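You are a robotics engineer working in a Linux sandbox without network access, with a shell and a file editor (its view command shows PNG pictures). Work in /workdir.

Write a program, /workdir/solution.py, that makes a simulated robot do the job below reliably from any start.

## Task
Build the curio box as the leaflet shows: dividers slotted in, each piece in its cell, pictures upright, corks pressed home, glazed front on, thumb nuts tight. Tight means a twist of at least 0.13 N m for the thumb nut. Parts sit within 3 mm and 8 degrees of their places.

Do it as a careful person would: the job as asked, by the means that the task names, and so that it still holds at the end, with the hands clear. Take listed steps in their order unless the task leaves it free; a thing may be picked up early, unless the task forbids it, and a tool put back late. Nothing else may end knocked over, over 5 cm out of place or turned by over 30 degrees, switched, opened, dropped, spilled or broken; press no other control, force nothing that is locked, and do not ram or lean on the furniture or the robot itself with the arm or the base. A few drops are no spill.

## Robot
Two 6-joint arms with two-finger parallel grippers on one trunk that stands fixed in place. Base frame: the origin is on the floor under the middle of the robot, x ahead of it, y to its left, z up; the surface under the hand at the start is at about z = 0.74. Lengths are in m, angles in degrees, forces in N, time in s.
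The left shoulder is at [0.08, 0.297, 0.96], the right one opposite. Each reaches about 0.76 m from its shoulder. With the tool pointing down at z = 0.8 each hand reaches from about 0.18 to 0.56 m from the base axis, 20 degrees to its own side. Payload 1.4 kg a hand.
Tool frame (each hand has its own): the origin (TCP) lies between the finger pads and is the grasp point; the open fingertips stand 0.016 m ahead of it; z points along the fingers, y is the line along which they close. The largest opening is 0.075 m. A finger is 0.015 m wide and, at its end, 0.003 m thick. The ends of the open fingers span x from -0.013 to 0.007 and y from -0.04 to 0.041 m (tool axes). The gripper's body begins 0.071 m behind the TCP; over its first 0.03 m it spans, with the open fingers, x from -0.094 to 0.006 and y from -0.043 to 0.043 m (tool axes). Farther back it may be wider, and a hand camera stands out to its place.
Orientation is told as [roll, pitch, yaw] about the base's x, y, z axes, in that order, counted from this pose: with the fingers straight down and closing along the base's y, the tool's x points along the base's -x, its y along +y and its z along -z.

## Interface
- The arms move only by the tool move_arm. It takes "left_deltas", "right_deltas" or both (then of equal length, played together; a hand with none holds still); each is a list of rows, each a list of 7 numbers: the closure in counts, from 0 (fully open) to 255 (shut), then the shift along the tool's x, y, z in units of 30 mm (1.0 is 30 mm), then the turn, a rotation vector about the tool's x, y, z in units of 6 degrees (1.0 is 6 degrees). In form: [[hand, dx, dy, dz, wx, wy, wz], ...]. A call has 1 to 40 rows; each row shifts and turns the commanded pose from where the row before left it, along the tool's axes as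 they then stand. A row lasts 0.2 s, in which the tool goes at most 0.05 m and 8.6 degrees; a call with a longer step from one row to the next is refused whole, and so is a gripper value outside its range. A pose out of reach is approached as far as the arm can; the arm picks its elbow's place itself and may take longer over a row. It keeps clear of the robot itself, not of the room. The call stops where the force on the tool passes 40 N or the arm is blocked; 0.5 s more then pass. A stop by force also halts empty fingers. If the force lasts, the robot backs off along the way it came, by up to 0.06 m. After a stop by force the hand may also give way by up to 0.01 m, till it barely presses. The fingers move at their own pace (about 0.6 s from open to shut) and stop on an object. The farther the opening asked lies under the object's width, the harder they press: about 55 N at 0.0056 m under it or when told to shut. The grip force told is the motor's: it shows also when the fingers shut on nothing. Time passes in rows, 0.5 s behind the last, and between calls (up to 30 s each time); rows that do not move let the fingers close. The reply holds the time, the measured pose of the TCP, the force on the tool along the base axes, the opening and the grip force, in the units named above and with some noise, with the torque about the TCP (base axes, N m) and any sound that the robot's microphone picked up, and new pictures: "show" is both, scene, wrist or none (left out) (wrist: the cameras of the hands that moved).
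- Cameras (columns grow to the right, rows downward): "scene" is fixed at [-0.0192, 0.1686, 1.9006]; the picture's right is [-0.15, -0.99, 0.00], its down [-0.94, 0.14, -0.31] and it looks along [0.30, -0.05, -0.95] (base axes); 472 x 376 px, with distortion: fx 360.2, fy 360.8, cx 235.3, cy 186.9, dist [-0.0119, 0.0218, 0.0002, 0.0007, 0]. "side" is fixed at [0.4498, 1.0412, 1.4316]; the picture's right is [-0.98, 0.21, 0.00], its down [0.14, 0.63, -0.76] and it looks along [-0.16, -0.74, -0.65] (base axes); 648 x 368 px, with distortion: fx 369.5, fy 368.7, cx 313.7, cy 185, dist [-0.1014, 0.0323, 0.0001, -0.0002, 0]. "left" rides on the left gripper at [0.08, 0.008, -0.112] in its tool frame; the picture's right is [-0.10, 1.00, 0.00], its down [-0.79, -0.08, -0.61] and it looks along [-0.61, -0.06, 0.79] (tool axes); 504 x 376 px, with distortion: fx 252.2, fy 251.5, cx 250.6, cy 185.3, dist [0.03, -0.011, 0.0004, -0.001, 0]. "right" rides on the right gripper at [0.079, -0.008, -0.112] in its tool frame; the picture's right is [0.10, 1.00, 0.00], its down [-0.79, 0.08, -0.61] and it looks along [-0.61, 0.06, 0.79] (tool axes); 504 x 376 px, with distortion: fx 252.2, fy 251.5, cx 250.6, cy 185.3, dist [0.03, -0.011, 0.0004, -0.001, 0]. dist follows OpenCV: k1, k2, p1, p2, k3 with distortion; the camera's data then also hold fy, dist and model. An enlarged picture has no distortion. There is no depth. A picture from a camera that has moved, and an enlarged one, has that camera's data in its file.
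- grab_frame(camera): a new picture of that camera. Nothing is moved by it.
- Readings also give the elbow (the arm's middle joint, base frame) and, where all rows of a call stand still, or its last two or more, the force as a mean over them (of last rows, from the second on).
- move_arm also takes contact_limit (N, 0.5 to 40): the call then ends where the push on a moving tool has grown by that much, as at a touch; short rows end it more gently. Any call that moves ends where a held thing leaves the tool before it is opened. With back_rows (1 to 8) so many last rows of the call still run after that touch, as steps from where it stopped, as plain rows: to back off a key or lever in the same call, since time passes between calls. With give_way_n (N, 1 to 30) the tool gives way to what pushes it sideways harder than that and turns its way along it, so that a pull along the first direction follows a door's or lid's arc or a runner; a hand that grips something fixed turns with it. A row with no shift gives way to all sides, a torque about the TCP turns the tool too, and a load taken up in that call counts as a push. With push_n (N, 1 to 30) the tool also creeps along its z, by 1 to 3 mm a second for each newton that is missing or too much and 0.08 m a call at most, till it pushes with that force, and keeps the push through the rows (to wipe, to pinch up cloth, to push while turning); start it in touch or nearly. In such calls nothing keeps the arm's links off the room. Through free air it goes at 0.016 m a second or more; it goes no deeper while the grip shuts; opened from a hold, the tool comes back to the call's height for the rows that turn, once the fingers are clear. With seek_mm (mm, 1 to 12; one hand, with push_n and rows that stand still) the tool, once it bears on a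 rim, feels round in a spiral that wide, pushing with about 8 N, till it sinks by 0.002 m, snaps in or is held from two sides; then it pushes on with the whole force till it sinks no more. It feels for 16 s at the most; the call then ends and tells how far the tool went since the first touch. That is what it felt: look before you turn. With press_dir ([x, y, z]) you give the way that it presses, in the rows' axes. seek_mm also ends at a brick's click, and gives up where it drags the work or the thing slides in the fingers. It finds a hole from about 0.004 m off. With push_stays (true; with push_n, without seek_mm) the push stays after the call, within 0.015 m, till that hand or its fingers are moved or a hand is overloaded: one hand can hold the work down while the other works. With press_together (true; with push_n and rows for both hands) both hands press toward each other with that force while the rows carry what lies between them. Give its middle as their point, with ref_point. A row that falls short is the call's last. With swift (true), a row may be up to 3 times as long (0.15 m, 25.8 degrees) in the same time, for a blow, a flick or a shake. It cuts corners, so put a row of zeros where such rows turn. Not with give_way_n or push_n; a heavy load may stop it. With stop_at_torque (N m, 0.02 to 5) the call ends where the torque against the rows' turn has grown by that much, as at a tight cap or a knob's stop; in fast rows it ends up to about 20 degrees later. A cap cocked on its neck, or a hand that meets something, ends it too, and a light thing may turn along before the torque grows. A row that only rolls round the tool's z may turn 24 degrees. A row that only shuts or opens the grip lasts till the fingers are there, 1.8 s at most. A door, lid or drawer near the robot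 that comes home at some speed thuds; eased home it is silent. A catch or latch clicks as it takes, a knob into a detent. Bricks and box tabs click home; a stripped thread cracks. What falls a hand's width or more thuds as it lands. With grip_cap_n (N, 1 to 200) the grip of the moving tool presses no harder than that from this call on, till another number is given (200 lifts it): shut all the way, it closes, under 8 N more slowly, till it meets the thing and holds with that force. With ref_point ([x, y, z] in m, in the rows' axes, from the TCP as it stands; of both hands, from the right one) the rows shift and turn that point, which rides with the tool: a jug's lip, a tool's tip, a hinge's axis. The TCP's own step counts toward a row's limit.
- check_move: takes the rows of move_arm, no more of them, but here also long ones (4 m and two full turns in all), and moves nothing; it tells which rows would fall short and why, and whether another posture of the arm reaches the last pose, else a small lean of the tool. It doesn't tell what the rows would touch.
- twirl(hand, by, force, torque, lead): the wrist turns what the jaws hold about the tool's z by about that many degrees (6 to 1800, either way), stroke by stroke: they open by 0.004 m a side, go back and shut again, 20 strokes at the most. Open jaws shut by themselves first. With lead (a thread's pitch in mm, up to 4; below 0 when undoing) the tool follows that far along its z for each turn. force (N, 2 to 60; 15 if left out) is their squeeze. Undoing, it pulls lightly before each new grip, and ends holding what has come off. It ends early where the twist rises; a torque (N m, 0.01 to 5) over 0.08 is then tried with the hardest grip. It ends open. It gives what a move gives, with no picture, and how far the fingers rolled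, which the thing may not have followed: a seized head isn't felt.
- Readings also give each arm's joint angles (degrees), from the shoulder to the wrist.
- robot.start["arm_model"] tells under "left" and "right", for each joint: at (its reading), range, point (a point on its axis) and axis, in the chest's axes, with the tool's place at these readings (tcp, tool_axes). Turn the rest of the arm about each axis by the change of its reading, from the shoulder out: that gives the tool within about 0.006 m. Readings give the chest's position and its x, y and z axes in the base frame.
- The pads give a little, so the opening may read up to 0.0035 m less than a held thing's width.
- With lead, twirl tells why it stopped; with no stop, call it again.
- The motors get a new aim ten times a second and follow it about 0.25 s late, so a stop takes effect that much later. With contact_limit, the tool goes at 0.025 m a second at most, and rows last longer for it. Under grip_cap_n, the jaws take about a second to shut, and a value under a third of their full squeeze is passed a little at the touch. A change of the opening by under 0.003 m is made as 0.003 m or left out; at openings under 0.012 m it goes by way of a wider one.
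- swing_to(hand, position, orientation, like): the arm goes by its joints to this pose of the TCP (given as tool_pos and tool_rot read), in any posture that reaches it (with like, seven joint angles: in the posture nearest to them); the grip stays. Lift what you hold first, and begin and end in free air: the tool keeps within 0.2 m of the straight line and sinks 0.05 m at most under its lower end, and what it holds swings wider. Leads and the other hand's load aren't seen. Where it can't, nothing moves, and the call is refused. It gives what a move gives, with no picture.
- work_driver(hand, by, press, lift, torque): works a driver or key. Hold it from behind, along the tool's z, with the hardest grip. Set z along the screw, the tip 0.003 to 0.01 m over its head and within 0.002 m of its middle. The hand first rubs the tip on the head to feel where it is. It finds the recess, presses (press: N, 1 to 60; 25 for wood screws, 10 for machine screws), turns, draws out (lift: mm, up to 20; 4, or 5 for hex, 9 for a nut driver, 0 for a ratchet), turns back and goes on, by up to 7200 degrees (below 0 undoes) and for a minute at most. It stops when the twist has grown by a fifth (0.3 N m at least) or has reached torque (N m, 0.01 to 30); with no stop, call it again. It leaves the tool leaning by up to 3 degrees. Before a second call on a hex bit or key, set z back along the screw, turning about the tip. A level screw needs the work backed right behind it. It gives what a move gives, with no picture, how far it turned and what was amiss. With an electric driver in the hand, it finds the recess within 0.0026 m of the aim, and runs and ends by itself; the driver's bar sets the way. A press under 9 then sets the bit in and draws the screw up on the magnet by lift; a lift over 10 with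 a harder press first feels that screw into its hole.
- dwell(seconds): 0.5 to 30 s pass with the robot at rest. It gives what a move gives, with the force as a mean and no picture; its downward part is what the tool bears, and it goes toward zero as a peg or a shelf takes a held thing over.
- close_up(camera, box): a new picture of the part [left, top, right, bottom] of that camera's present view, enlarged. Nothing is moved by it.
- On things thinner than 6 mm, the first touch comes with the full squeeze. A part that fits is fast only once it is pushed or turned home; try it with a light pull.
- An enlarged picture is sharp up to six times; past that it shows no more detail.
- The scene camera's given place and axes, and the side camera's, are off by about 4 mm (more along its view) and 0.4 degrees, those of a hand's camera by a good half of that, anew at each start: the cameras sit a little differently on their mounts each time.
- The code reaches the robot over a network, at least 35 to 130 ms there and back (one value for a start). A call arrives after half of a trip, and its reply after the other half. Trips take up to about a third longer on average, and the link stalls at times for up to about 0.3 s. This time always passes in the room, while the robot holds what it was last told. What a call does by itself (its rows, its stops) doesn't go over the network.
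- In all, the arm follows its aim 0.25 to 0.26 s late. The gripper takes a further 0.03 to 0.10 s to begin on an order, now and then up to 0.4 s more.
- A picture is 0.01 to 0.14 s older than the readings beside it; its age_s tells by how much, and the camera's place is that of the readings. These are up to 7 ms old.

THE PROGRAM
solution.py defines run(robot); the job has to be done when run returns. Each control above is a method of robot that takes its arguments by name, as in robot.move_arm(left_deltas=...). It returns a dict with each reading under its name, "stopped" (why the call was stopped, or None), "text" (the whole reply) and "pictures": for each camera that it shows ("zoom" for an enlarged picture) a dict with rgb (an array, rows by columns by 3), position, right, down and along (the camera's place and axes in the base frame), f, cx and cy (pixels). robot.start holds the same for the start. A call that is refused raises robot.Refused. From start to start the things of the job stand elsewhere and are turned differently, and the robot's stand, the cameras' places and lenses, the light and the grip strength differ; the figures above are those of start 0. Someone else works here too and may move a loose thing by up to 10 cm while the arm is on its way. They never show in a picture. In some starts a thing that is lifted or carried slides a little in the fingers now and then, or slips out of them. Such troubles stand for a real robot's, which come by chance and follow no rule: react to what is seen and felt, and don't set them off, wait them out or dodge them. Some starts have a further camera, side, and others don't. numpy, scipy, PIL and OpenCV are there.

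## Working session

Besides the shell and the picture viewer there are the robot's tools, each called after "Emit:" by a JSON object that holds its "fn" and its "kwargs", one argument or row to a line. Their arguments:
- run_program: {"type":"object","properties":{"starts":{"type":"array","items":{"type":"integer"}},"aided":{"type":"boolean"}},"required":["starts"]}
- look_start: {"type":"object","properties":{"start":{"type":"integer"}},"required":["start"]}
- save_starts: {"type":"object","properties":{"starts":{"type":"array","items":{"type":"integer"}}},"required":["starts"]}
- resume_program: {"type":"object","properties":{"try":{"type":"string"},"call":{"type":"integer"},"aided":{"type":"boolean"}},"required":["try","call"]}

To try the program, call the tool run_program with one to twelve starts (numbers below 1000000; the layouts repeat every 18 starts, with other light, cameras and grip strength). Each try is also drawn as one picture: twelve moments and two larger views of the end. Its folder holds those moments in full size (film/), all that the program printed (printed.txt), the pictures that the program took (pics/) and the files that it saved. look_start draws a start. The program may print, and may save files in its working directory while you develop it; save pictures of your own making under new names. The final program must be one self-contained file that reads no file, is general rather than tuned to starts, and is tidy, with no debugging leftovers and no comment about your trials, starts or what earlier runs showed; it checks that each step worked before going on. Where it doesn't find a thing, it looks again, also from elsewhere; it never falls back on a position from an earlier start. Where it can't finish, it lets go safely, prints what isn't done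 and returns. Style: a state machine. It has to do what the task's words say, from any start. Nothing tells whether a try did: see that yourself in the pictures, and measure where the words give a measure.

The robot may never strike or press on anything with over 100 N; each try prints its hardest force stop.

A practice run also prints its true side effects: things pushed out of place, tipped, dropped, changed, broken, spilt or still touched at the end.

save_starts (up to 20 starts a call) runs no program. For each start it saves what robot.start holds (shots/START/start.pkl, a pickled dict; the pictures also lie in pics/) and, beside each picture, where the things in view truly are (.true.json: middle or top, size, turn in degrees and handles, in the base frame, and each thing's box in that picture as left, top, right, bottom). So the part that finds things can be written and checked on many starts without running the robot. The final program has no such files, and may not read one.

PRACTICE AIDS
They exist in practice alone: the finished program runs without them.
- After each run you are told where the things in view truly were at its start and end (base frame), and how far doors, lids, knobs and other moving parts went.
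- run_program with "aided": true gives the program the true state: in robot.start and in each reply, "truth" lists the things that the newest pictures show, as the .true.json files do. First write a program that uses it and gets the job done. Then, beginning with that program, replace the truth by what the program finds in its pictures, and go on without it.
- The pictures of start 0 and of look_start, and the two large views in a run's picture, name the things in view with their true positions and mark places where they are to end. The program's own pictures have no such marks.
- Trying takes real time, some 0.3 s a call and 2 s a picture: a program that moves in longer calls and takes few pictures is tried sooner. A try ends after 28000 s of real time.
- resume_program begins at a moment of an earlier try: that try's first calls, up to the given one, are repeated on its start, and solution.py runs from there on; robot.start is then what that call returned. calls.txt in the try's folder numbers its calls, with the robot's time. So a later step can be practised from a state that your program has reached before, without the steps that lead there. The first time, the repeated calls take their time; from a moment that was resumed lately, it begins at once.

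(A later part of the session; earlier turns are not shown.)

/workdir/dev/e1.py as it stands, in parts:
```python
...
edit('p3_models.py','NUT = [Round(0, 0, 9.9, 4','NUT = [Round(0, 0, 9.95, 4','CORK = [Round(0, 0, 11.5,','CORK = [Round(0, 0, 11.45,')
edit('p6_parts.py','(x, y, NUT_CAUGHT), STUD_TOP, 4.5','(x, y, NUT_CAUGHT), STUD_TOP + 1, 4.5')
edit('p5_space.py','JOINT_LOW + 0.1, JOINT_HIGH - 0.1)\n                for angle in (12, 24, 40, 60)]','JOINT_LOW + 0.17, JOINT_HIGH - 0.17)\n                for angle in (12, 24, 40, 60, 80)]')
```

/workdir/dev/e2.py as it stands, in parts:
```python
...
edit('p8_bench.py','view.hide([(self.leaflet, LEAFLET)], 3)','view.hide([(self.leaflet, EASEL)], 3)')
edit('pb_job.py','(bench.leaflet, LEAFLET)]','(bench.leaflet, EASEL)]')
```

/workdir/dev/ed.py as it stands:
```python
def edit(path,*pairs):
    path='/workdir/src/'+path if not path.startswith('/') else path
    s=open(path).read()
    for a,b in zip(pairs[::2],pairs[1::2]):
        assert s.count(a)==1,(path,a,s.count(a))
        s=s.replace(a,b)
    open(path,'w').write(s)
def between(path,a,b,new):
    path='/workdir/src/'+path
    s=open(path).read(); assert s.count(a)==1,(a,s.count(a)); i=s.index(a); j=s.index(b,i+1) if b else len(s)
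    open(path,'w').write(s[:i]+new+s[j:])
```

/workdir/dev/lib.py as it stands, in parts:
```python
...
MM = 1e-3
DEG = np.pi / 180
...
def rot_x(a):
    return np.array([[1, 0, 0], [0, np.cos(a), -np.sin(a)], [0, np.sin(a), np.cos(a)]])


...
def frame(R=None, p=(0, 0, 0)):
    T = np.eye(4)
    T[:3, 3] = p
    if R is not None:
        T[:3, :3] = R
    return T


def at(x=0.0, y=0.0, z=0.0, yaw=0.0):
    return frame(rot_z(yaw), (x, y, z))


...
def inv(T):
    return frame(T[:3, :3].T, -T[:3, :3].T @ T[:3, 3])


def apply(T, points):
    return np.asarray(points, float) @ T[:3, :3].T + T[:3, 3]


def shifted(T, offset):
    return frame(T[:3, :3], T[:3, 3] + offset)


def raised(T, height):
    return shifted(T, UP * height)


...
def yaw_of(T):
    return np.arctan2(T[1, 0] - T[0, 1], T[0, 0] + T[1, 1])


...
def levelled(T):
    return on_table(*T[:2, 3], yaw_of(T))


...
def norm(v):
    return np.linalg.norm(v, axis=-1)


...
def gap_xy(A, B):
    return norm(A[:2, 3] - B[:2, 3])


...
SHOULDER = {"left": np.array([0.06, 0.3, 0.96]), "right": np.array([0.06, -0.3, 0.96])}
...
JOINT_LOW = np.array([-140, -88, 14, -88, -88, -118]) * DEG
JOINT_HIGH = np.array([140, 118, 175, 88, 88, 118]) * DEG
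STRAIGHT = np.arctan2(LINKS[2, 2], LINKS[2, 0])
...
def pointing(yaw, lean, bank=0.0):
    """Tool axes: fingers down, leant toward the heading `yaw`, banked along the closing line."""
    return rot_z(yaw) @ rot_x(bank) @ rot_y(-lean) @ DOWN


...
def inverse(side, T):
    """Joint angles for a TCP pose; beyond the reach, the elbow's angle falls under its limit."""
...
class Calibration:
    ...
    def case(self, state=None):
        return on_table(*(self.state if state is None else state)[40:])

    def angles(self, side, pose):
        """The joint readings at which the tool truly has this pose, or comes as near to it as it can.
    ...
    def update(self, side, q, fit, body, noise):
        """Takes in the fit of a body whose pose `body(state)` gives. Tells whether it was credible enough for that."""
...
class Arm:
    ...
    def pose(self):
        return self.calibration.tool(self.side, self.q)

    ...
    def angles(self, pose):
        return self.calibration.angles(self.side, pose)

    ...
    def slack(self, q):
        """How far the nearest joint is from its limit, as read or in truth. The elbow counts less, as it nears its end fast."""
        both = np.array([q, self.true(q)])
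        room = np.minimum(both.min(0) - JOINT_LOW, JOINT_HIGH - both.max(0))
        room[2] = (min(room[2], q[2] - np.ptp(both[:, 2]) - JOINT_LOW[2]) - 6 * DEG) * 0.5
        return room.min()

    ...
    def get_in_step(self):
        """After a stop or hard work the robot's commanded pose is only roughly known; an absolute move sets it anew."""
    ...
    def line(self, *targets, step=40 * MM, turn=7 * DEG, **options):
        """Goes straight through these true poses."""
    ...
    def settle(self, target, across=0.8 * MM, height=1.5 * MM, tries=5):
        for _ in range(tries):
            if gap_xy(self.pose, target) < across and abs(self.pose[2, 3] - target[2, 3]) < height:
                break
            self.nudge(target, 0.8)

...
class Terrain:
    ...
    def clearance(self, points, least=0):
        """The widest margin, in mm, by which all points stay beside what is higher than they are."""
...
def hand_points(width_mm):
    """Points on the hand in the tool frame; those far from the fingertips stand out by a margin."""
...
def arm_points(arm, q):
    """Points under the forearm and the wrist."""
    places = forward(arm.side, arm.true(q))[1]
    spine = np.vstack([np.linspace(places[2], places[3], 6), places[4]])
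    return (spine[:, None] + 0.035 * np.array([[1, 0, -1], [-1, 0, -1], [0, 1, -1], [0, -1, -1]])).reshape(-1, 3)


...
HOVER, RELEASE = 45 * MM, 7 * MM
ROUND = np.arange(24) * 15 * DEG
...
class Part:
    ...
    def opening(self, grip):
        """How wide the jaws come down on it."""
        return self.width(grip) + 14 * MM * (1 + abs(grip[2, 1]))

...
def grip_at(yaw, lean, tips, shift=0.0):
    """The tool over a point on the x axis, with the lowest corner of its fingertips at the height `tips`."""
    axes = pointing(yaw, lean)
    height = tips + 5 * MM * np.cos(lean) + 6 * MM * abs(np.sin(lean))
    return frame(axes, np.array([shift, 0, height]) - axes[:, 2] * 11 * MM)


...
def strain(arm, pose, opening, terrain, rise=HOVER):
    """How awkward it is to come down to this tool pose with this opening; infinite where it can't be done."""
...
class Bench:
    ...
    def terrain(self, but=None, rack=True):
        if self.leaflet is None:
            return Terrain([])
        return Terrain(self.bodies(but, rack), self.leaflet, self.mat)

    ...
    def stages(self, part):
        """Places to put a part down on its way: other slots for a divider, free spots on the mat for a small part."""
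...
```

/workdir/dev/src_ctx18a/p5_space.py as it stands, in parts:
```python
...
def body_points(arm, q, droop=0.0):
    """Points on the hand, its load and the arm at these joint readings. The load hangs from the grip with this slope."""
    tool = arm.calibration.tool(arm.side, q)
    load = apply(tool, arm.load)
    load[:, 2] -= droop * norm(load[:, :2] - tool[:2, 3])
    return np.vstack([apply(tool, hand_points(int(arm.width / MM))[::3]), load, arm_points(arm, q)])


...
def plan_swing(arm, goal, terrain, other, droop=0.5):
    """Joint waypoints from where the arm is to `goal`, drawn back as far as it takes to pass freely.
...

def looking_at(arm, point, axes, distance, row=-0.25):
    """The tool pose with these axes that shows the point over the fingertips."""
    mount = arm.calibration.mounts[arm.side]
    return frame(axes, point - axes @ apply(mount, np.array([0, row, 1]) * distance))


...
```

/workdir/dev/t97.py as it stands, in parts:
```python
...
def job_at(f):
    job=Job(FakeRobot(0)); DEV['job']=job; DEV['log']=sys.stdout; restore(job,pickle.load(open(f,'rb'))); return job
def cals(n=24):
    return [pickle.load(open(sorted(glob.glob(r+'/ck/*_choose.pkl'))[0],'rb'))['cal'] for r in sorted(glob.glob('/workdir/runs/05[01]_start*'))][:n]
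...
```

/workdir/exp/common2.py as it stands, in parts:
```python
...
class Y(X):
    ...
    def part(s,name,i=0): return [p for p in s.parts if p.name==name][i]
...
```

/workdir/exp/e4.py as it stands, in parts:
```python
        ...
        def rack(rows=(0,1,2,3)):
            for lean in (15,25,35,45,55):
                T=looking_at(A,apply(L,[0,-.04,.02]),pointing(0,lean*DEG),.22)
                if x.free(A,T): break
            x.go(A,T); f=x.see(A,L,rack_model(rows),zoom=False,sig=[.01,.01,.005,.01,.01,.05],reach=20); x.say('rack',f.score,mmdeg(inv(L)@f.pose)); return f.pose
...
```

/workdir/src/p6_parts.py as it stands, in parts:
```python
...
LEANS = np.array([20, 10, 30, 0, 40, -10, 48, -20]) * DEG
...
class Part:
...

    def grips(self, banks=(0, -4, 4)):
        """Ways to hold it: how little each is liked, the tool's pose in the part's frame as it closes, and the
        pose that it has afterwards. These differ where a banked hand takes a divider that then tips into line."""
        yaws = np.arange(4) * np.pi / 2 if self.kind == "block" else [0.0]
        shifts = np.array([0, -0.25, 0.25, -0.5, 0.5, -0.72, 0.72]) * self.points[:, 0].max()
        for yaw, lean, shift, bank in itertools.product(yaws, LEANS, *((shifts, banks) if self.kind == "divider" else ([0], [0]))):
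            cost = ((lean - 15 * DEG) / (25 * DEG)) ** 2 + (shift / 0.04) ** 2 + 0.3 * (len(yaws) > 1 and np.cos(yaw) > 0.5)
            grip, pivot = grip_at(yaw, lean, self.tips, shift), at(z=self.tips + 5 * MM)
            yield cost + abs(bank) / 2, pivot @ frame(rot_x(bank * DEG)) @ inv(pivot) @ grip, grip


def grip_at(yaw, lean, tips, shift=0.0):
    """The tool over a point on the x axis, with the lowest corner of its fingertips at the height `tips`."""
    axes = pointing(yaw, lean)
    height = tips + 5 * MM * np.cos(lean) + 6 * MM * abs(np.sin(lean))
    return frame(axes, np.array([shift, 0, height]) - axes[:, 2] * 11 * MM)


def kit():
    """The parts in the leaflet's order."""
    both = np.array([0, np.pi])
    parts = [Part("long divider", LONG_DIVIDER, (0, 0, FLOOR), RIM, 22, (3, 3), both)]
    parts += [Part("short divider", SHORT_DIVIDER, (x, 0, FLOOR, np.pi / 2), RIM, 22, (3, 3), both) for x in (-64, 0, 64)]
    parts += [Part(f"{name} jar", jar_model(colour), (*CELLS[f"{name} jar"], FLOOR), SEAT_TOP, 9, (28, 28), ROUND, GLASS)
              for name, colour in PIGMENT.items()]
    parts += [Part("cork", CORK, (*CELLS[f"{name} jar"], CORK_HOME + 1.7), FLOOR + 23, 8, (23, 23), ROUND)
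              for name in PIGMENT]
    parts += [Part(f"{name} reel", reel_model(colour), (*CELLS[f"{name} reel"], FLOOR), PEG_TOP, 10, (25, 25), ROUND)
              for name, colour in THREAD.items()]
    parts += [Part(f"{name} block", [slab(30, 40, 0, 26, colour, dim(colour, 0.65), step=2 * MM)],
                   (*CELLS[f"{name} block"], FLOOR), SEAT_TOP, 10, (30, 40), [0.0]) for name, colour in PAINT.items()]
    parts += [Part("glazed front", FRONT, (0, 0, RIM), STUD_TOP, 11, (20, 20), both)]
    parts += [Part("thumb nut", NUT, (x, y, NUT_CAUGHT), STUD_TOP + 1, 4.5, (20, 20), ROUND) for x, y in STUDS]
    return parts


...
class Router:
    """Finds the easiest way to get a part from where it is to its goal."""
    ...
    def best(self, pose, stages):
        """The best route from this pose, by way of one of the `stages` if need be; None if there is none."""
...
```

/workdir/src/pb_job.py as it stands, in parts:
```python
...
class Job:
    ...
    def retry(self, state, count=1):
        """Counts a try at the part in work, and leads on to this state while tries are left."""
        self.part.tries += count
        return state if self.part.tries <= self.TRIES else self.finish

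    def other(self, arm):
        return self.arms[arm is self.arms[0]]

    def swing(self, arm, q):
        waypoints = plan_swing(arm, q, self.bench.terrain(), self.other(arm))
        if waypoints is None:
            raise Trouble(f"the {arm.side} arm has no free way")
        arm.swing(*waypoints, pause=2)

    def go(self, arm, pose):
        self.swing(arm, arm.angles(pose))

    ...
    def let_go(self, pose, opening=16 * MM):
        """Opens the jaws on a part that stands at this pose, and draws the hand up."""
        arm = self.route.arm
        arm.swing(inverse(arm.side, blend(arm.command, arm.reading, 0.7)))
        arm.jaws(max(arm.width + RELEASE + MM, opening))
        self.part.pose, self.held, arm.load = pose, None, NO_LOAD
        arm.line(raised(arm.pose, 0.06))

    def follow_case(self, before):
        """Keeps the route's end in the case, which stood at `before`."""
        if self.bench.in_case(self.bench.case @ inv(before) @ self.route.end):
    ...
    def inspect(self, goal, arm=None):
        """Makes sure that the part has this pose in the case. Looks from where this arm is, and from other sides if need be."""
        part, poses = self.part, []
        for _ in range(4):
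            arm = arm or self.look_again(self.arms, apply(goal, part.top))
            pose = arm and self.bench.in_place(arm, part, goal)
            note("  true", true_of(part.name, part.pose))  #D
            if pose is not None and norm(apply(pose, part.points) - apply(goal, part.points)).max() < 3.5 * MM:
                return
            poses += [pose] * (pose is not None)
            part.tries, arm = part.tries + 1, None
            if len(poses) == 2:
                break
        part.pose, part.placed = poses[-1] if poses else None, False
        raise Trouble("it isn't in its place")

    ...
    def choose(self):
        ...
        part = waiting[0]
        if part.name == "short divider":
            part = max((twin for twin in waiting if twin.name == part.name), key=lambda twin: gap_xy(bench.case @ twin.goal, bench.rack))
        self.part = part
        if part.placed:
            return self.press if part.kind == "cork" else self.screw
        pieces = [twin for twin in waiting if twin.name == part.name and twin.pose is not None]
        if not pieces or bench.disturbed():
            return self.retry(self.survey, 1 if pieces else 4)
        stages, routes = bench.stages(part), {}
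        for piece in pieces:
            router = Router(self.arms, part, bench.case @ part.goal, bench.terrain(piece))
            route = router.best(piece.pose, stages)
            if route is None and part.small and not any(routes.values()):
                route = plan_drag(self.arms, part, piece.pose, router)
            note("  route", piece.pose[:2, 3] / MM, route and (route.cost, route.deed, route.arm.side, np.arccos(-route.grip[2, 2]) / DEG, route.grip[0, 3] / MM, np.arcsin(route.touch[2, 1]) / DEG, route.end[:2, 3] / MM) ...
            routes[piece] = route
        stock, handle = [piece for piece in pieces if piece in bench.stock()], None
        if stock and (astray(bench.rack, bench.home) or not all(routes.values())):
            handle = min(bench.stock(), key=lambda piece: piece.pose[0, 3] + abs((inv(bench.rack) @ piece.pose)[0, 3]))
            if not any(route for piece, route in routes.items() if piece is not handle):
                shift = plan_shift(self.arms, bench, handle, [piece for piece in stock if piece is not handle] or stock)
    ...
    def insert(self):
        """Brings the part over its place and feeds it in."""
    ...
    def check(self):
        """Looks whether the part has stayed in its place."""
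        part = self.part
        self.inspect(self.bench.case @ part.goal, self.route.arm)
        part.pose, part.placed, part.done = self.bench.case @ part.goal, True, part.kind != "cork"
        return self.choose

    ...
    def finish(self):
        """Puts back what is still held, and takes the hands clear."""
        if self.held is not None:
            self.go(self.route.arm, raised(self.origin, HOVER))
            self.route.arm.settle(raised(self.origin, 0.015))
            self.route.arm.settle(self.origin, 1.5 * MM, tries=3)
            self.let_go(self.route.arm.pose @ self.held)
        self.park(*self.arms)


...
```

View /workdir/runs/060_start2029/film.png

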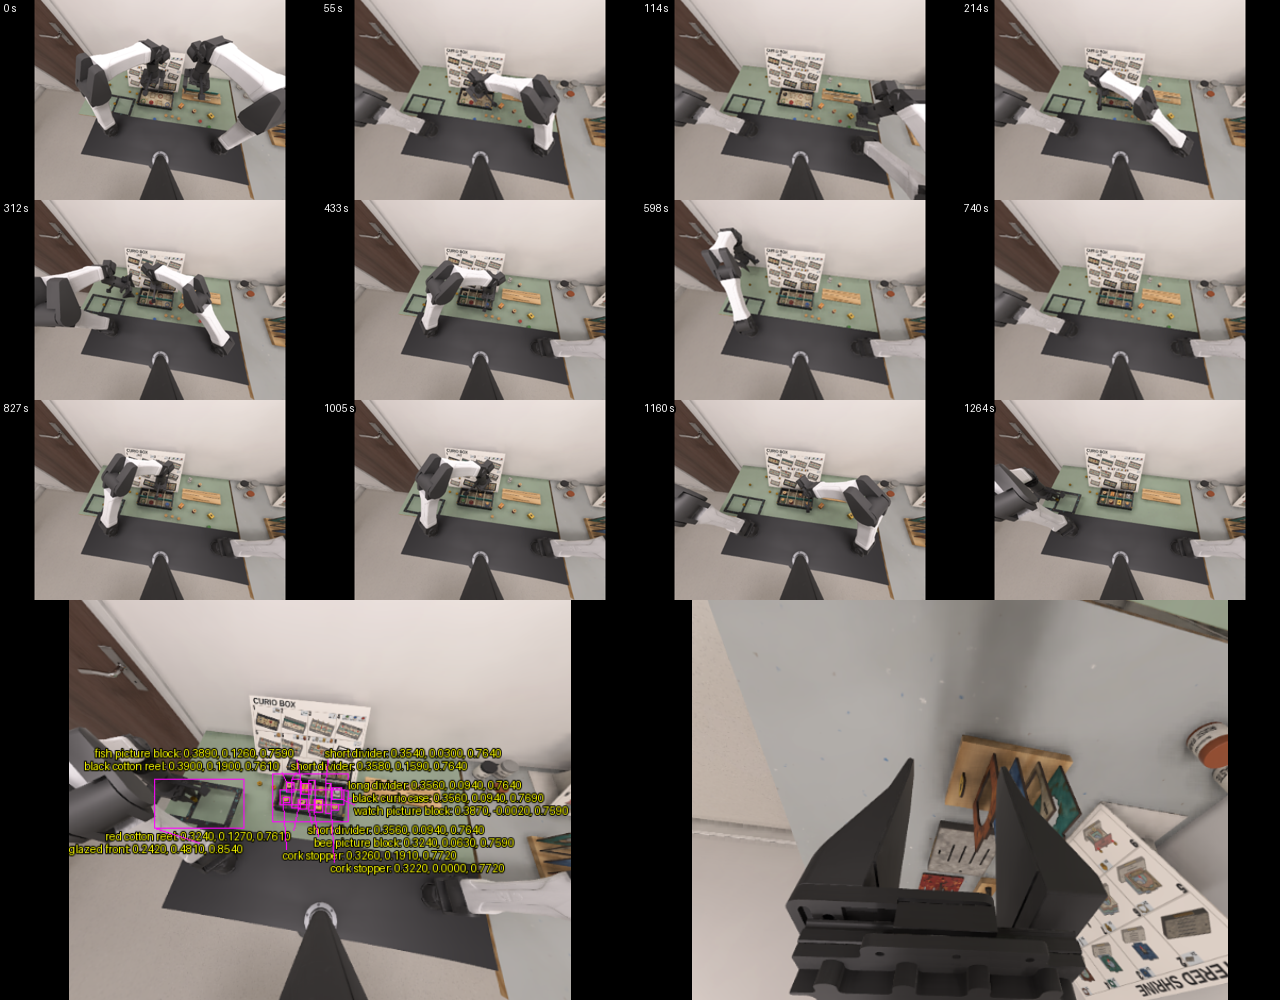

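```bash
cd /workdir; grep -n "PLATE" src/p3_models.py; grep -v -e kept -e "head pan" runs/060_start2033/log.txt | grep -n -A32 "== choose .* call 07[5-9]" | cut -c1-200 | tail -64; cat > dev/t121.py <<'E'
from t97 import *
job=job_at('/workdir/runs/060_start2033/ck/0809_choose.pkl'); b=job.bench; part=job.part; arm=job.arms[1]; T=b.terrain(part)
print(part.name, part.pose[:2,3]/MM, yaw_of(part.pose)/DEG, 'rack', b.rack[:2,3]/MM, yaw_of(b.rack)/DEG, 'case', b.case[:2,3]/MM,'leaflet', b.leaflet[:2,3]/MM)
for p in b.parts:
    if not p.placed and p.pose is not None: print(p.name,p.pose[:2,3]/MM, norm(p.pose[:2,3]-SHOULDER['right'][:2]))
m=T.maps[0].copy(); im=cv2.applyColorMap(np.clip(m.astype(int)*5,0,255).astype(np.uint8),cv2.COLORMAP_JET)
c=apply(part.pose,part.points); cv2.polylines(im,[cv2.convexHull(np.round((c[:,:2]-T.ORIGIN)[:,::-1]/MM).astype(np.int32))],True,(255,255,255))
cv2.imwrite('/workdir/v/a.png',im[::-1,::-1][100:900,600:1500])
E
cd dev; python3 t121.py
```

```text
109:PLATE = (on_table(0, 0), [block_hull((-120, 168), (-445, 445), (100, 123))])
watch block [ 694.5 -195.8] 138.34155242166517 rack [ 622.5 -189.8] -104.82333255263548 case [478.2 128.5] leaflet [583.5 252.6]
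watch block [ 694.5 -195.8] 0.6430007331887211
bee block [ 453.  -271.5] 0.3940320418443143
fish block [ 715.1 -326.5] 0.655677325061527
glazed front [415.5 467.2] 0.8456079543736166
thumb nut [535.5 424.5] 0.866602850214528
thumb nut [534. 324.] 0.78361470124032
thumb nut [567.  532.5] 0.9747334250962818
thumb nut [606. 522.] 0.9868130522038763
```

View /workdir/v/a.png

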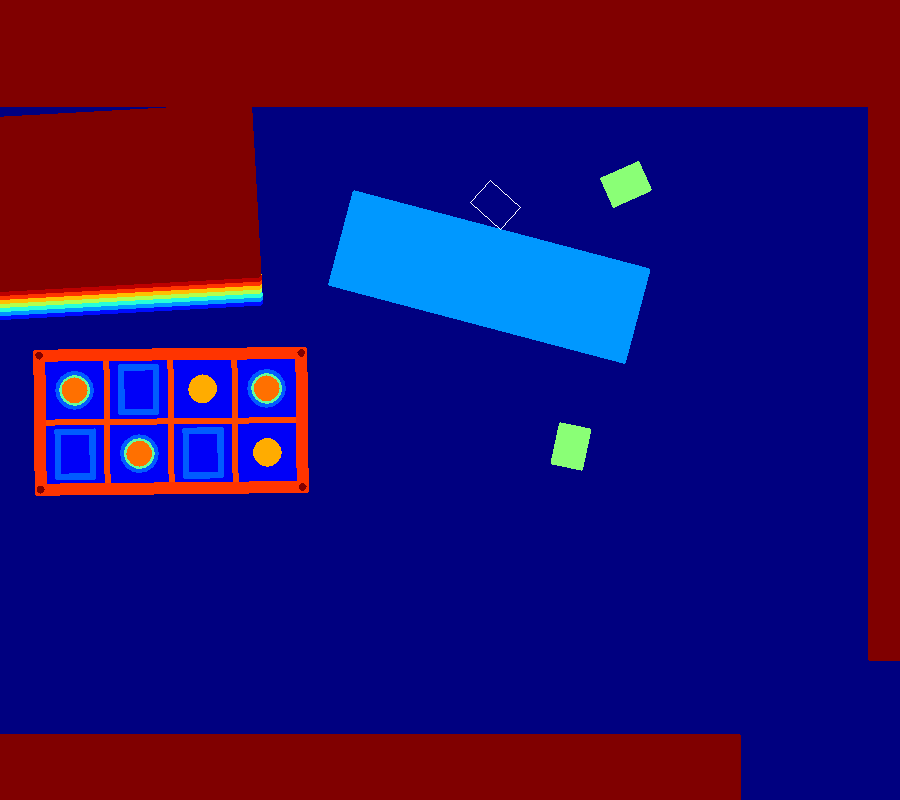

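```bash
cd /workdir; grep -v -e kept -e "head pan" runs/060_start2033/log.txt | grep -m1 -A48 "== choose .*reel call 07[6-9]" | cut -c1-200 ; cat > dev/t122.py <<'E'
from t97 import *
job=job_at('/workdir/runs/060_start2033/ck/0809_choose.pkl'); b=job.bench; part=job.part; arm=job.arms[1]; T=b.terrain(part)
for yaw in np.arange(4)*np.pi/2:
  for lean in (30,40,44,48,52,56):
    for shift in (0,-0.008):
        g=at(yaw=yaw)@grip_at(0,lean*DEG,part.tips,shift); tool=part.pose@g
        q=inverse('right',tool)
        if abs(q[5])>2: continue
        qq=arm.angles(tool)
        print(round(yaw/DEG),lean,shift,np.round(qq/DEG),'slack %.1f %.1f'%(arm.slack(qq)/DEG,arm.slack(arm.angles(raised(tool,HOVER)))/DEG),T.clearance(np.vstack([apply(tool,hand_points(int(part.opening(g)/MM))),arm_points(arm,qq)])),'%.1f'%strain(arm,tool,part.opening(g),T))
print(JOINT_LOW/DEG,JOINT_HIGH/DEG,STRAIGHT/DEG, job.calibration.state[20:29]/DEG, job.calibration.state[29:32]/MM)
E
cd dev; python3 t122.py
```

```text
180 30 0 [12. 80. 26. 70. 21. 51.] slack -1.1 -1.1 2 inf
180 30 -0.008 [12. 80. 26. 69. 21. 52.] slack -1.1 -1.1 0 inf
180 40 0 [14. 81. 26. 55. 29. 50.] slack -1.1 -1.1 4 inf
180 40 -0.008 [15. 81. 26. 54. 29. 51.] slack -1.1 -1.1 0 inf
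180 44 0 [15. 81. 26. 49. 33. 50.] slack -1.1 -1.1 4 inf
180 44 -0.008 [16. 81. 26. 48. 33. 50.] slack -1.1 -1.1 0 inf
180 48 0 [16. 82. 26. 43. 36. 49.] slack -1.1 -1.1 4 inf
180 48 -0.008 [17. 82. 26. 42. 36. 49.] slack -1.1 -1.1 0 inf
180 52 0 [17. 83. 26. 36. 39. 47.] slack -1.1 -1.1 1 inf
180 52 -0.008 [17. 81. 30. 34. 40. 48.] slack 1.8 -1.1 0 inf
180 56 0 [18. 79. 37. 25. 43. 46.] slack 6.1 5.3 0 inf
180 56 -0.008 [18. 77. 41. 24. 43. 46.] slack 8.2 7.5 0 inf
270 30 0 [  5.  80.  24.  62. -23. -37.] slack -1.1 -1.1 0 inf
270 30 -0.008 [  4.  80.  24.  61. -23. -38.] slack -1.1 -1.1 0 inf
270 40 0 [  3.  82.  24.  43. -30. -36.] slack -1.1 -1.1 0 inf
270 40 -0.008 [  2.  82.  24.  42. -30. -36.] slack -1.1 -1.1 0 inf
270 44 0 [  2.  79.  32.  33. -33. -35.] slack 4.0 -0.2 0 inf
270 44 -0.008 [  2.  76.  39.  30. -33. -35.] slack 7.8 5.6 0 inf
270 48 0 [  1.  74.  44.  22. -36. -33.] slack 10.9 9.7 0 inf
270 48 -0.008 [  1.  72.  48.  20. -36. -34.] slack 13.2 12.1 0 inf
270 52 0 [  1.  71.  52.  13. -38. -32.] slack 15.2 14.6 0 inf
270 52 -0.008 [  0.  70.  56.  12. -39. -32.] slack 17.0 16.4 0 inf
270 56 0 [ -0.  70.  59.   4. -41. -30.] slack 18.5 18.3 0 inf
270 56 -0.008 [ -1.  68.  61.   3. -41. -31.] slack 20.0 19.8 0 inf
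[-140.  -88.   14.  -88.  -88. -118.] [140. 118. 175.  88.  88. 118.] 13.760785111791238 [ 0.8 -0.6 -0.   1.4  2.9 -1.1  0.   0.   0.3] [ 3.4  5.1 -1.4]
```

```bash
cd /workdir; grep -v -e kept -e "head pan" runs/060_start2033/log.txt | grep  -A14 -E "== (drag) " | cut -c1-200 | tail -60; cat src/p3_models.py | sed -n 1,113p
```

```text
== drag watch block call 775 t 811 cpu 105 mem 267
  true ([755.0 -119.0 753.0] 0 147.00)
  at drag [-0.4 8.4 -2.9 | -0.3 0.1 0.1] [-3.5 0.2 1.6]
  touch [1.8 0.2 -0.5] [1.2 -0.9 2.1] ([756.0 -119.0 753.0] 1 147.00)
  pulled [-37.4 -23.5 0.0] [2.2 1.5 0.9] ([720.0 -139.0 753.0] 0 146.00)
  dragged ([719.0 -139.0 753.0] 0 146.00)
== choose watch block call 786 t 822 cpu 105 mem 267
  route [714.6 -141.6] (9.41 drag right 68.00 9.70 53.41 [694.8 -208.8])
== approach watch block call 787 t 822 cpu 108 mem 267
  locate watch block ((watch block 0.94 [-0.0 -6.2]))
  hover 0.58 71 [-1.8 -0.3 -0.3 | 0.0 0.0 -0.7]
  close 0.79 129 [1.9 1.5 0.5 | 0.1 -0.0 -0.5]
== drag watch block call 791 t 829 cpu 108 mem 267
  true ([719.0 -139.0 753.0] 0 146.00)
  at drag [-3.7 7.9 -3.1 | -0.3 -0.3 -0.1] [3.7 -0.1 -1.0]
  touch [1.5 -0.8 -2.5] [0.1 0.0 3.2] ([719.0 -139.0 753.0] 1 146.00)
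  pulled [-20.0 -66.0 -1.2] [2.2 0.6 1.0] ([696.0 -197.0 753.0] 0 137.00)
  dragged ([696.0 -197.0 753.0] 0 138.00)
== choose watch block call 803 t 841 cpu 109 mem 267
  route [695.7 -202.4] (15.27 stage right 48.00 8.17 -0.00 [420.0 -60.0])
== approach watch block call 804 t 841 cpu 110 mem 267
  locate watch block ((watch block 0.91 [5.7 -5.6]))
  hover 0.55 66 [-1.1 -1.3 0.1 | -0.0 -0.0 1.0]
  close 0.55 128 [-0.5 1.4 -0.5 | -0.0 0.0 -1.5]
  close 0.62 128 [-1.1 0.7 0.2 | 0.1 0.0 -1.5]
== choose watch block call 809 t 848 cpu 110 mem 267
  route [694.5 -195.8] None


# ---------------------------------------------------------------------------------------------
# Models, in millimetres, each with its origin under its middle

MAT, DARK, SHADE, PAPER = (165, 178, 156), (74, 73, 75), (30, 29, 30), (205, 190, 160)
BRASS, FINGER = (205, 160, 60), (58, 58, 60)
PIGMENT = {"blue": (80, 118, 188), "red": (190, 84, 72), "green": (96, 158, 84)}
THREAD = {"red": (160, 45, 50), "black": (55, 52, 58)}
PAINT = {"watch": (197, 189, 182), "bee": (225, 191, 105), "fish": (235, 168, 108)}
DRAWINGS = {
    "watch": "8858567577 5625246374 2222223243 2111112224 1124332115 2357774416 2456865505 "
             "4675458713 4688478713 4577667505 3466656217 5346330068 6643003798 5787778887",
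    "bee": "4445689987 4555689986 5545578886 5544346665 5554015665 3334005433 3222003333 "
           "4443114676 4433015575 4433014565 4544444554 5555544444 5555544444 4555544444",
    "fish": "4434237654 3443023665 3343003554 3345435444 3345423444 3454422344 4675322343 "
            "5775322333 6665322333 8764323333 9853223343 9844213343 7644114344 6433223434"}
CELLS = {"blue jar": (-96, 32), "bee block": (-32, 32), "red reel": (32, 32), "green jar": (96, 32),
         "watch block": (-96, -32), "red jar": (-32, -32), "fish block": (32, -32), "black reel": (96, -32)}
STUDS = [(-131, -67), (131, 67), (131, -67), (-131, 67)]
FLOOR, SEAT_TOP, PEG_TOP, RIM, STUD_TOP = 6.0, 11.0, 28.0, 42.0, 55.5


def dim(colour, share=0.58):
    return tuple(share * np.array(colour))


def slab(x, y, z0, z1, top, side, middle=(0, 0), step=6 * MM):
    return Box((middle[0] - x / 2, middle[1] - y / 2, z0), (middle[0] + x / 2, middle[1] + y / 2, z1), top, side, step)


def fence(outer, inner, z0, z1, top, side, middle=(0, 0)):
    bars = []
    for sign in (-1, 1):
        x, y = np.add(middle, sign * np.add(outer, inner) / 4)
        bars += [slab(outer[0], (outer[1] - inner[1]) / 2, z0, z1, top, side, (middle[0], y)),
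                 slab((outer[0] - inner[0]) / 2, outer[1], z0, z1, top, side, (x, middle[1]))]
    return bars


def case_model():
    lining = FLOOR + 0.2
    solids = [slab(253, 125, 1, lining, PAPER, SHADE)] + fence((271, 143), (253, 125), 1, RIM, DARK, SHADE)
    solids += [Round(x, y, 2.43, RIM, STUD_TOP, BRASS, dim(BRASS, 0.9), count=8) for x, y in STUDS]
    for name, (x, y) in CELLS.items():
        variety, kind = name.split()
        if kind == "jar":
            solids += [Round(x, y, 17.95, lining, SEAT_TOP, PIGMENT[variety], dim(PIGMENT[variety]), bore=14.6)]
        elif kind == "reel":
            solids += [Round(x, y, 17.6, lining, lining + 0.3, THREAD[variety], THREAD[variety]),
                       Round(x, y, 3.42, lining, PEG_TOP - 1, (215, 175, 130), (130, 95, 60), count=8)]
        else:
            solids += fence((38.15, 48.15), (31.25, 41.25), lining, SEAT_TOP, (190, 145, 105), (50, 35, 20), (x, y))
    return solids


@functools.lru_cache(maxsize=None)
def finger_models(width_mm, colour=UNKNOWN, margin=0.0):
    """Both fingers in the tool frame. A section gives z, the near and the far edge's x and the thickness."""
    sections = [(16.3, 5.5, -6, 0.5), (14.3, 7, -7.7, 2), (6, 7, -15.2, 3.6), (-4, 7, -22.4, 5.2), (-14, 7, -29, 7.4),
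                (-26, 7, -36.2, 12.5), (-40, 7, -59, 18.3), (-56, 7, -80, 25), (-70, 7, -80, 25)]
    return [Hull([(x, sign * (width_mm / 2 + 0.5 + y), z + margin) for z, near, far, thick in pair
                  for x in (near + margin, far - margin) for y in (-margin, thick + margin)], colour, 2 * MM)
            for sign in (-1, 1) for pair in zip(sections, sections[1:])]


def jar_model(colour):
    return [Round(0, 0, 12, 1.8, 15, colour, dim(np.add(colour, MAT), 0.33), count=40)]


def reel_model(thread):
    pale = (232, 193, 148)
    return [Round(0, 0, 12.94, 26.9, 30, pale, dim(pale, 0.7), count=40), Round(0, 0, 3.96, 30, 30.02, SHADE, SHADE),
            Round(0, 0, 12.24, 3.1, 26.9, SHADE, dim(thread, 0.65), count=40),
            Round(0, 0, 12.94, 0, 3.1, pale, dim(pale, 0.7), count=40)]


def divider_model(length, slots, half, top, side):
    """A board with slots at these x through its lower (0) or upper (1) half."""
    ends = [-length / 2, *(x + d for x in slots for d in (-1.75, 1.75)), length / 2]
    return ([Box((a, -1.5, 0), (b, 1.5, 35), top, side, 3 * MM) for a, b in zip(ends[::2], ends[1::2])]
            + [slab(3.5, 3, 17.5 * (1 - half), 17.5 * (2 - half), top, side, (x, 0), 20 * MM) for x in slots])


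def block_hull(xs, ys, zs, step=12 * MM):
    return Hull(list(itertools.product(xs, ys, zs)), step=step)


PALM = block_hull((-97, 9), (-48, 48), (-101, -64))
WRIST = block_hull((-90, -10), (-35, 35), (-200, -101))
CAMERA = block_hull((68, 106), (-24, 24), (-142, -102), step=8 * MM)
CASE = case_model()
RACK = [slab(305, 96, 0, 14, (190, 155, 115), (135, 115, 82), step=5 * MM)]
LONG_DIVIDER = divider_model(258, (-64, 0, 64), 1, (100, 160, 148), (55, 108, 100))
SHORT_DIVIDER = divider_model(130, (0,), 0, (240, 225, 192), (165, 147, 118))
RACK_SLOTS = [(258, (0, 34)), (130, (-80, 0)), (130, (80, 0)), (130, (0, -34))]
FULL_RACK = RACK + [slab(length, 3, 5, 40, like[0].top, like[0].side, middle)
                    for (length, middle), like in zip(RACK_SLOTS, [LONG_DIVIDER] + 3 * [SHORT_DIVIDER])]
GLASS = [Round(0, 0, 14, 0, 0.9, PAPER, SHADE, foot=13.45, count=0), Round(0, 0, 14, 0.9, 15.95, PAPER, MAT, count=40),
         Round(0, 0, 10.8, 15.95, 18.45, PAPER, SHADE, foot=14, count=40),
         Round(0, 0, 10.8, 18.45, 23, PAPER, MAT, count=40), Round(0, 0, 9.25, 23, 23.02, SHADE, SHADE, count=40)]
CORK = [Round(0, 0, 11.45, 6.4, 16, (218, 170, 113), (115, 90, 58), count=48), Round(0, 0, 9, 0, 6.4, SHADE, SHADE, count=0)]
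NUT = [Round(0, 0, 9.95, 4, 13, BRASS, dim(BRASS, 0.6), count=48), Round(0, 0, 2.75, 13, 13.02, (60, 35, 10), SHADE),
       Round(0, 0, 6.3, 0, 4, SHADE, SHADE, count=0)]
FRONT = (fence((285, 157), (250, 123), 0, 6, DARK, dim(DARK, 0.8)) + [slab(14, 123, 0, 6, DARK, dim(DARK, 0.8))]
         + [Round(0, 0, 9.8, 15, 27, BRASS, dim(BRASS, 0.7), count=32), Round(0, 0, 5, 6, 15, BRASS, dim(BRASS), count=0)]
         + [Round(x, y, 3.05, 6, 6.05, (10, 10, 10), SHADE, count=12) for x, y in STUDS])
FRONT_PANE = [slab(285, 157, 0, 6, DARK, DARK), Round(0, 0, 10, 6, 27, BRASS, BRASS)]
PLATE = (on_table(0, 0), [block_hull((-120, 168), (-445, 445), (100, 123))])
TABLE = (on_table(0, 0), [Box((-500, -1500, -30), (1500, 1500, 0), MAT, MAT)])
EASEL = [Hull([(x, y, z) for y in (-213, 213) for x, z in ((0, 0), (152, 264), (155, 264), (260, 0))])]
LEAFLET = [Hull([(x, y, z) for y in (-210, 210) for x, z in ((0, 0), (152, 264), (160, 0), (155, 264))],
                (206, 198, 186), 8 * MM)]
```

```bash
cd /workdir; cat > dev/t123.py <<'E'
from t97 import *
job=job_at('/workdir/runs/060_start2033/ck/0809_choose.pkl'); b=job.bench; arm=job.arms[1]; T=b.terrain(job.part)
C=cals(); rng=np.random.default_rng(0); own=dict(job.calibration.__dict__)
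sets={'base':[(l,0,0) for l in (30,40,48)],'leans':[(l,0,0) for l in (30,40,44,48,52)],'rise':[(l,r,0) for l in (30,40,48) for r in (0,5)],
 'shift':[(l,0,s) for l in (30,40,48) for s in (0,-6)],'rise+leans':[(l,r,0) for l in (30,40,48,54) for r in (0,5)],'r48,54s':[(30,0,0),(40,0,0),(48,0,0),(48,5,0),(54,5,0),(48,5,-6),(54,5,-6),(40,5,-6)],'all':[(l,r,s) for l in (30,40,44,48,52,56) for r in (0,5) for s in (0,-6)]}
for name in ('watch block','red jar','red reel','cork'):
  part=next(p for p in b.parts if p.name==name); res={k:[] for k in sets}
  for n in range(150):
    job.calibration.__dict__.update(own if n%2 else C[n//2%len(C)])
    yaw=rng.uniform(0,np.pi); x=rng.uniform(-0.12,0.06); gap=rng.uniform(0,0.03)
    half=np.abs(apply(at(yaw=yaw),part.points)[:,1]).max()
    pose=levelled(b.rack@at(x,0.048+half+gap,0,yaw))
    cache={}
    def ok(l,r,s):
        if part.kind!='block': s=0
        if (l,r,s) not in cache:
            cache[l,r,s]=any(strain(arm,pose@at(yaw=y)@grip_at(0,l*DEG,part.tips+r*MM*(0.5 if part.kind=='cork' else 1),s*MM),part.opening(grip_at(y,0,0)),T)<np.inf for y in (np.arange(4)*np.pi/2 if part.kind=='block' else ROUND))
        return cache[l,r,s]
    for k,v in sets.items(): res[k].append(any(ok(*g) for g in v))
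  print(name,{k:(round(np.mean(v[::2]),2),round(np.mean(v[1::2]),2)) for k,v in res.items()})
E
cd dev; time python3 t123.py
```

```text
watch block {'base': (np.float64(0.53), np.float64(0.67)), 'leans': (np.float64(0.56), np.float64(0.72)), 'rise': (np.float64(0.55), np.float64(0.67)), 'shift': (np.float64(0.61), np.float64(0.73)), 'rise+leans': (np.float64(0.59), np.float64(0.72)), 'r48,54s': (np.float64(0.65), np.float64(0.8)), 'all': (np.float64(0.68), np.float64(0.8))}
red jar {'base': (np.float64(0.79), np.float64(0.88)), 'leans': (np.float64(0.87), np.float64(0.93)), 'rise': (np.float64(0.81), np.float64(0.92)), 'shift': (np.float64(0.79), np.float64(0.88)), 'rise+leans': (np.float64(0.89), np.float64(0.97)), 'r48,54s': (np.float64(0.89), np.float64(0.97)), 'all': (np.float64(0.89), np.float64(0.96))}
red reel {'base': (np.float64(0.75), np.float64(0.93)), 'leans': (np.float64(0.83), np.float64(0.97)), 'rise': (np.float64(0.76), np.float64(0.93)), 'shift': (np.float64(0.75), np.float64(0.93)), 'rise+leans': (np.float64(0.87), np.float64(0.97)), 'r48,54s': (np.float64(0.87), np.float64(0.97)), 'all': (np.float64(0.85), np.float64(0.97))}
cork {'base': (np.float64(0.75), np.float64(0.84)), 'leans': (np.float64(0.84), np.float64(0.92)), 'rise': (np.float64(0.79), np.float64(0.91)), 'shift': (np.float64(0.75), np.float64(0.84)), 'rise+leans': (np.float64(0.79), np.float64(0.91)), 'r48,54s': (np.float64(0.79), np.float64(0.91)), 'all': (np.float64(0.87), np.float64(0.93))}
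real	0m10.641s
user	0m10.641s
sys	0m0.075s
```

```bash
cd /workdir; grep -n "grip_at" src/*.py dev/hooks.py; cat > dev/e19a.py <<'E'
import sys; sys.path.insert(0,'dev'); from ed import *
between('p6_parts.py','    def grips(self','def kit():','''    def grips(self, banks=(0, -4, 4)):
        """Ways to hold it: how little each is liked, the tool's pose in the part's frame as it closes, and the
        pose that it has afterwards. These differ where a banked hand takes a divider that then tips into line.
        A tall piece that stands far off may also be taken higher up, and a block by its near end."""
        yaws = np.arange(4) * np.pi / 2 if self.kind == "block" else [0.0]
        shifts = np.array([0, -0.25, 0.25, -0.5, 0.5, -0.72, 0.72]) * self.points[:, 0].max()
        holds = list(itertools.product(LEANS, [0], *((shifts, banks) if self.kind == "divider" else ([0], [0]))))
        if self.kind in ("jar", "reel", "block"):
            holds += [(lean * DEG, 5 * MM, -6 * MM * (self.kind == "block"), 0) for lean in (40, 46, 52)]
        for yaw, (lean, rise, shift, bank) in itertools.product(yaws, holds):
            cost = ((lean - 15 * DEG) / (25 * DEG)) ** 2 + (shift / 0.04) ** 2 + 0.3 * (len(yaws) > 1 and np.cos(yaw) > 0.5)
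            grip, pivot = at(yaw=yaw) @ grip_at(lean, self.tips + rise, shift), at(z=self.tips + 5 * MM)
            yield cost + abs(bank) / 2 + 3 * (rise > 0), pivot @ frame(rot_x(bank * DEG)) @ inv(pivot) @ grip, grip

    def miss(self, pose, goal):
        """How far its farthest corner is from where it would be at the goal."""
        return min(norm(apply(pose, self.points) - apply(goal @ at(yaw=turn), self.points)).max() for turn in self.turns)


def grip_at(lean, tips, shift):
    """The tool over a point on the x axis, with the lowest corner of its fingertips at the height `tips`."""
    axes = pointing(0, lean)
    height = tips + 5 * MM * np.cos(lean) + 6 * MM * abs(np.sin(lean))
    return frame(axes, np.array([shift, 0, height]) - axes[:, 2] * 11 * MM)


''')
edit('p5_space.py','def looking_at(','''def way_out(arm, terrain):
    """The nearest tool pose at which the arm and its load are clear of everything; its present one if there is none."""
    points, ways = body_points(arm, arm.q), np.array([[1, 0, 0], [0, 0, 1], [0, 1, 0], [0, -1, 0], [-1, 0, 0]])
    steps = (length * way for length in (0, 0.012, 0.025, 0.04, 0.06) for way in ways)
    return shifted(arm.pose, next((step for step in steps if terrain.clearance(points + step, 12)), np.zeros(3)))


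def looking_at(''')
edit('pb_job.py','''        waypoints = plan_swing(arm, q, self.bench.terrain(), self.other(arm))
        if waypoints is None:
''','''        terrain = self.bench.terrain()
        waypoints = plan_swing(arm, q, terrain, self.other(arm))
        if waypoints is None:
            arm.line(way_out(arm, terrain), step=10 * MM)
            waypoints = plan_swing(arm, q, terrain, self.other(arm))
        if waypoints is None:
''','''        arm.line(raised(arm.pose, 0.06))

    def follow_case''','''        clear = raised(arm.pose, 0.06)
        try:
            arm.line(clear)
        except Trouble:  # a finger that still touches the part as the hand sets off stops the move
            arm.get_in_step()
            arm.line(clear)

    def follow_case''',
'''if pose is not None and norm(apply(pose, part.points) - apply(goal, part.points)).max() < 3.5 * MM:''',
'''if pose is not None and part.miss(pose, goal) < 3.5 * MM:''',
'''            return self.retry(self.survey, 1 if pieces else 4)
''','''            return self.retry(self.survey, 1 if pieces else 4)
        for piece in pieces if part.small else ():
            if part.miss(piece.pose, bench.case @ part.goal) < 2.5 * MM:
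                part.pose, piece.pose = piece.pose, part.pose
                return self.retry(self.check)
''',
'''        part = self.part
        self.inspect(self.bench.case @ part.goal, self.route.arm)
        part.pose, part.placed, part.done = self.bench.case @ part.goal, True, part.kind != "cork"
''','''        part, goal = self.part, self.bench.case @ self.part.goal
        self.inspect(goal, self.route.arm if gap_xy(self.route.arm.pose, goal) < 0.12 else None)
        part.pose, part.placed, part.done = goal, True, part.kind not in ("cork", "nut")
''',
'''            self.go(self.route.arm, raised(self.origin, HOVER))
            self.route.arm.settle(raised(self.origin, 0.015))
            self.route.arm.settle(self.origin, 1.5 * MM, tries=3)
            self.let_go(self.route.arm.pose @ self.held)
''','''            arm = self.route.arm
            with contextlib.suppress(Trouble):
                self.go(arm, raised(self.origin, HOVER))
                arm.settle(raised(self.origin, 0.015))
            with contextlib.suppress(Trouble):
                arm.line(at(*arm.pose[:2, 3], self.origin[2, 3] - 2 * MM) @ frame(arm.pose[:3, :3]), step=5 * MM, contact_limit=15)
            self.let_go(arm.pose @ self.held)
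''')
E
python3 dev/e19a.py; bash dev/build.sh; python3 dev/names.py | grep -v "unused local"
cat > dev/t124.py <<'E'
from t97 import *
job=job_at('/workdir/runs/060_start2029/ck/1053_insert.pkl'); b=job.bench; arm=job.route.arm; T=b.terrain(); part=job.part
out=way_out(arm,T); print((out-arm.pose)[:3,3]/MM)
arm.q=arm.angles(out)
hover=raised(job.route.end, max(0.065, part.entry - part.goal[2, 3] + 0.04)) @ inv(job.held)
print(plan_swing(arm,arm.angles(hover),T,job.other(arm)))
job=job_at('/workdir/runs/060_start2033/ck/0809_choose.pkl'); b=job.bench; part=job.part
import time; t=time.time()
for name in ('watch block','fish block','bee block'):
    part=next(p for p in b.parts if p.name==name)
    router=Router(job.arms,part,b.case@part.goal,b.terrain(part)); r=router.best(part.pose,b.stages(part)); print(r and (r.cost,r.deed,np.arccos(-r.grip[2,2])/DEG,r.grip[:3,3]/MM),time.time()-t)
E
cd dev; python3 t124.py
```

```text
src/p6_parts.py:56:            grip, pivot = grip_at(yaw, lean, self.tips, shift), at(z=self.tips + 5 * MM)
src/p6_parts.py:60:def grip_at(yaw, lean, tips, shift=0.0):
unused globals ['run']
attrs? ['RUSAGE_SELF', '_asdict', '_replace', 'as_euler', 'as_rotvec', 'equations', 'format_exc', 'from_matrix', 'getrusage', 'grab_frame', 'group', 'lru_cache', 'move_arm', 'process_time', 'query', 'read', 'ru_maxrss', 'suppress', 'swing_to', 'vertices']
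unused methods []
[25.  0.  0.]
[array([ 0.8,  0. ,  1.9,  1.1, -0.1, -0.8]), array([-0.6, -0. ,  1.9,  1.1,  0.2,  1. ]), array([-0.6,  0.4,  1.7,  0.9,  0.2,  1. ])]
(np.float64(16.70018720572962), 'stage', np.float64(46.00000000000002), array([ 0. , 13.9, 30.4])) 1.038423776626587
(np.float64(13.272361408434168), 'stage', np.float64(48.0), array([ 8.2, -0. , 25.2])) 2.3589229583740234
(np.float64(10.216903565468918), 'stage', np.float64(10.00000000000005), array([-0. , -1.9, 26.8])) 4.0415918827056885
```

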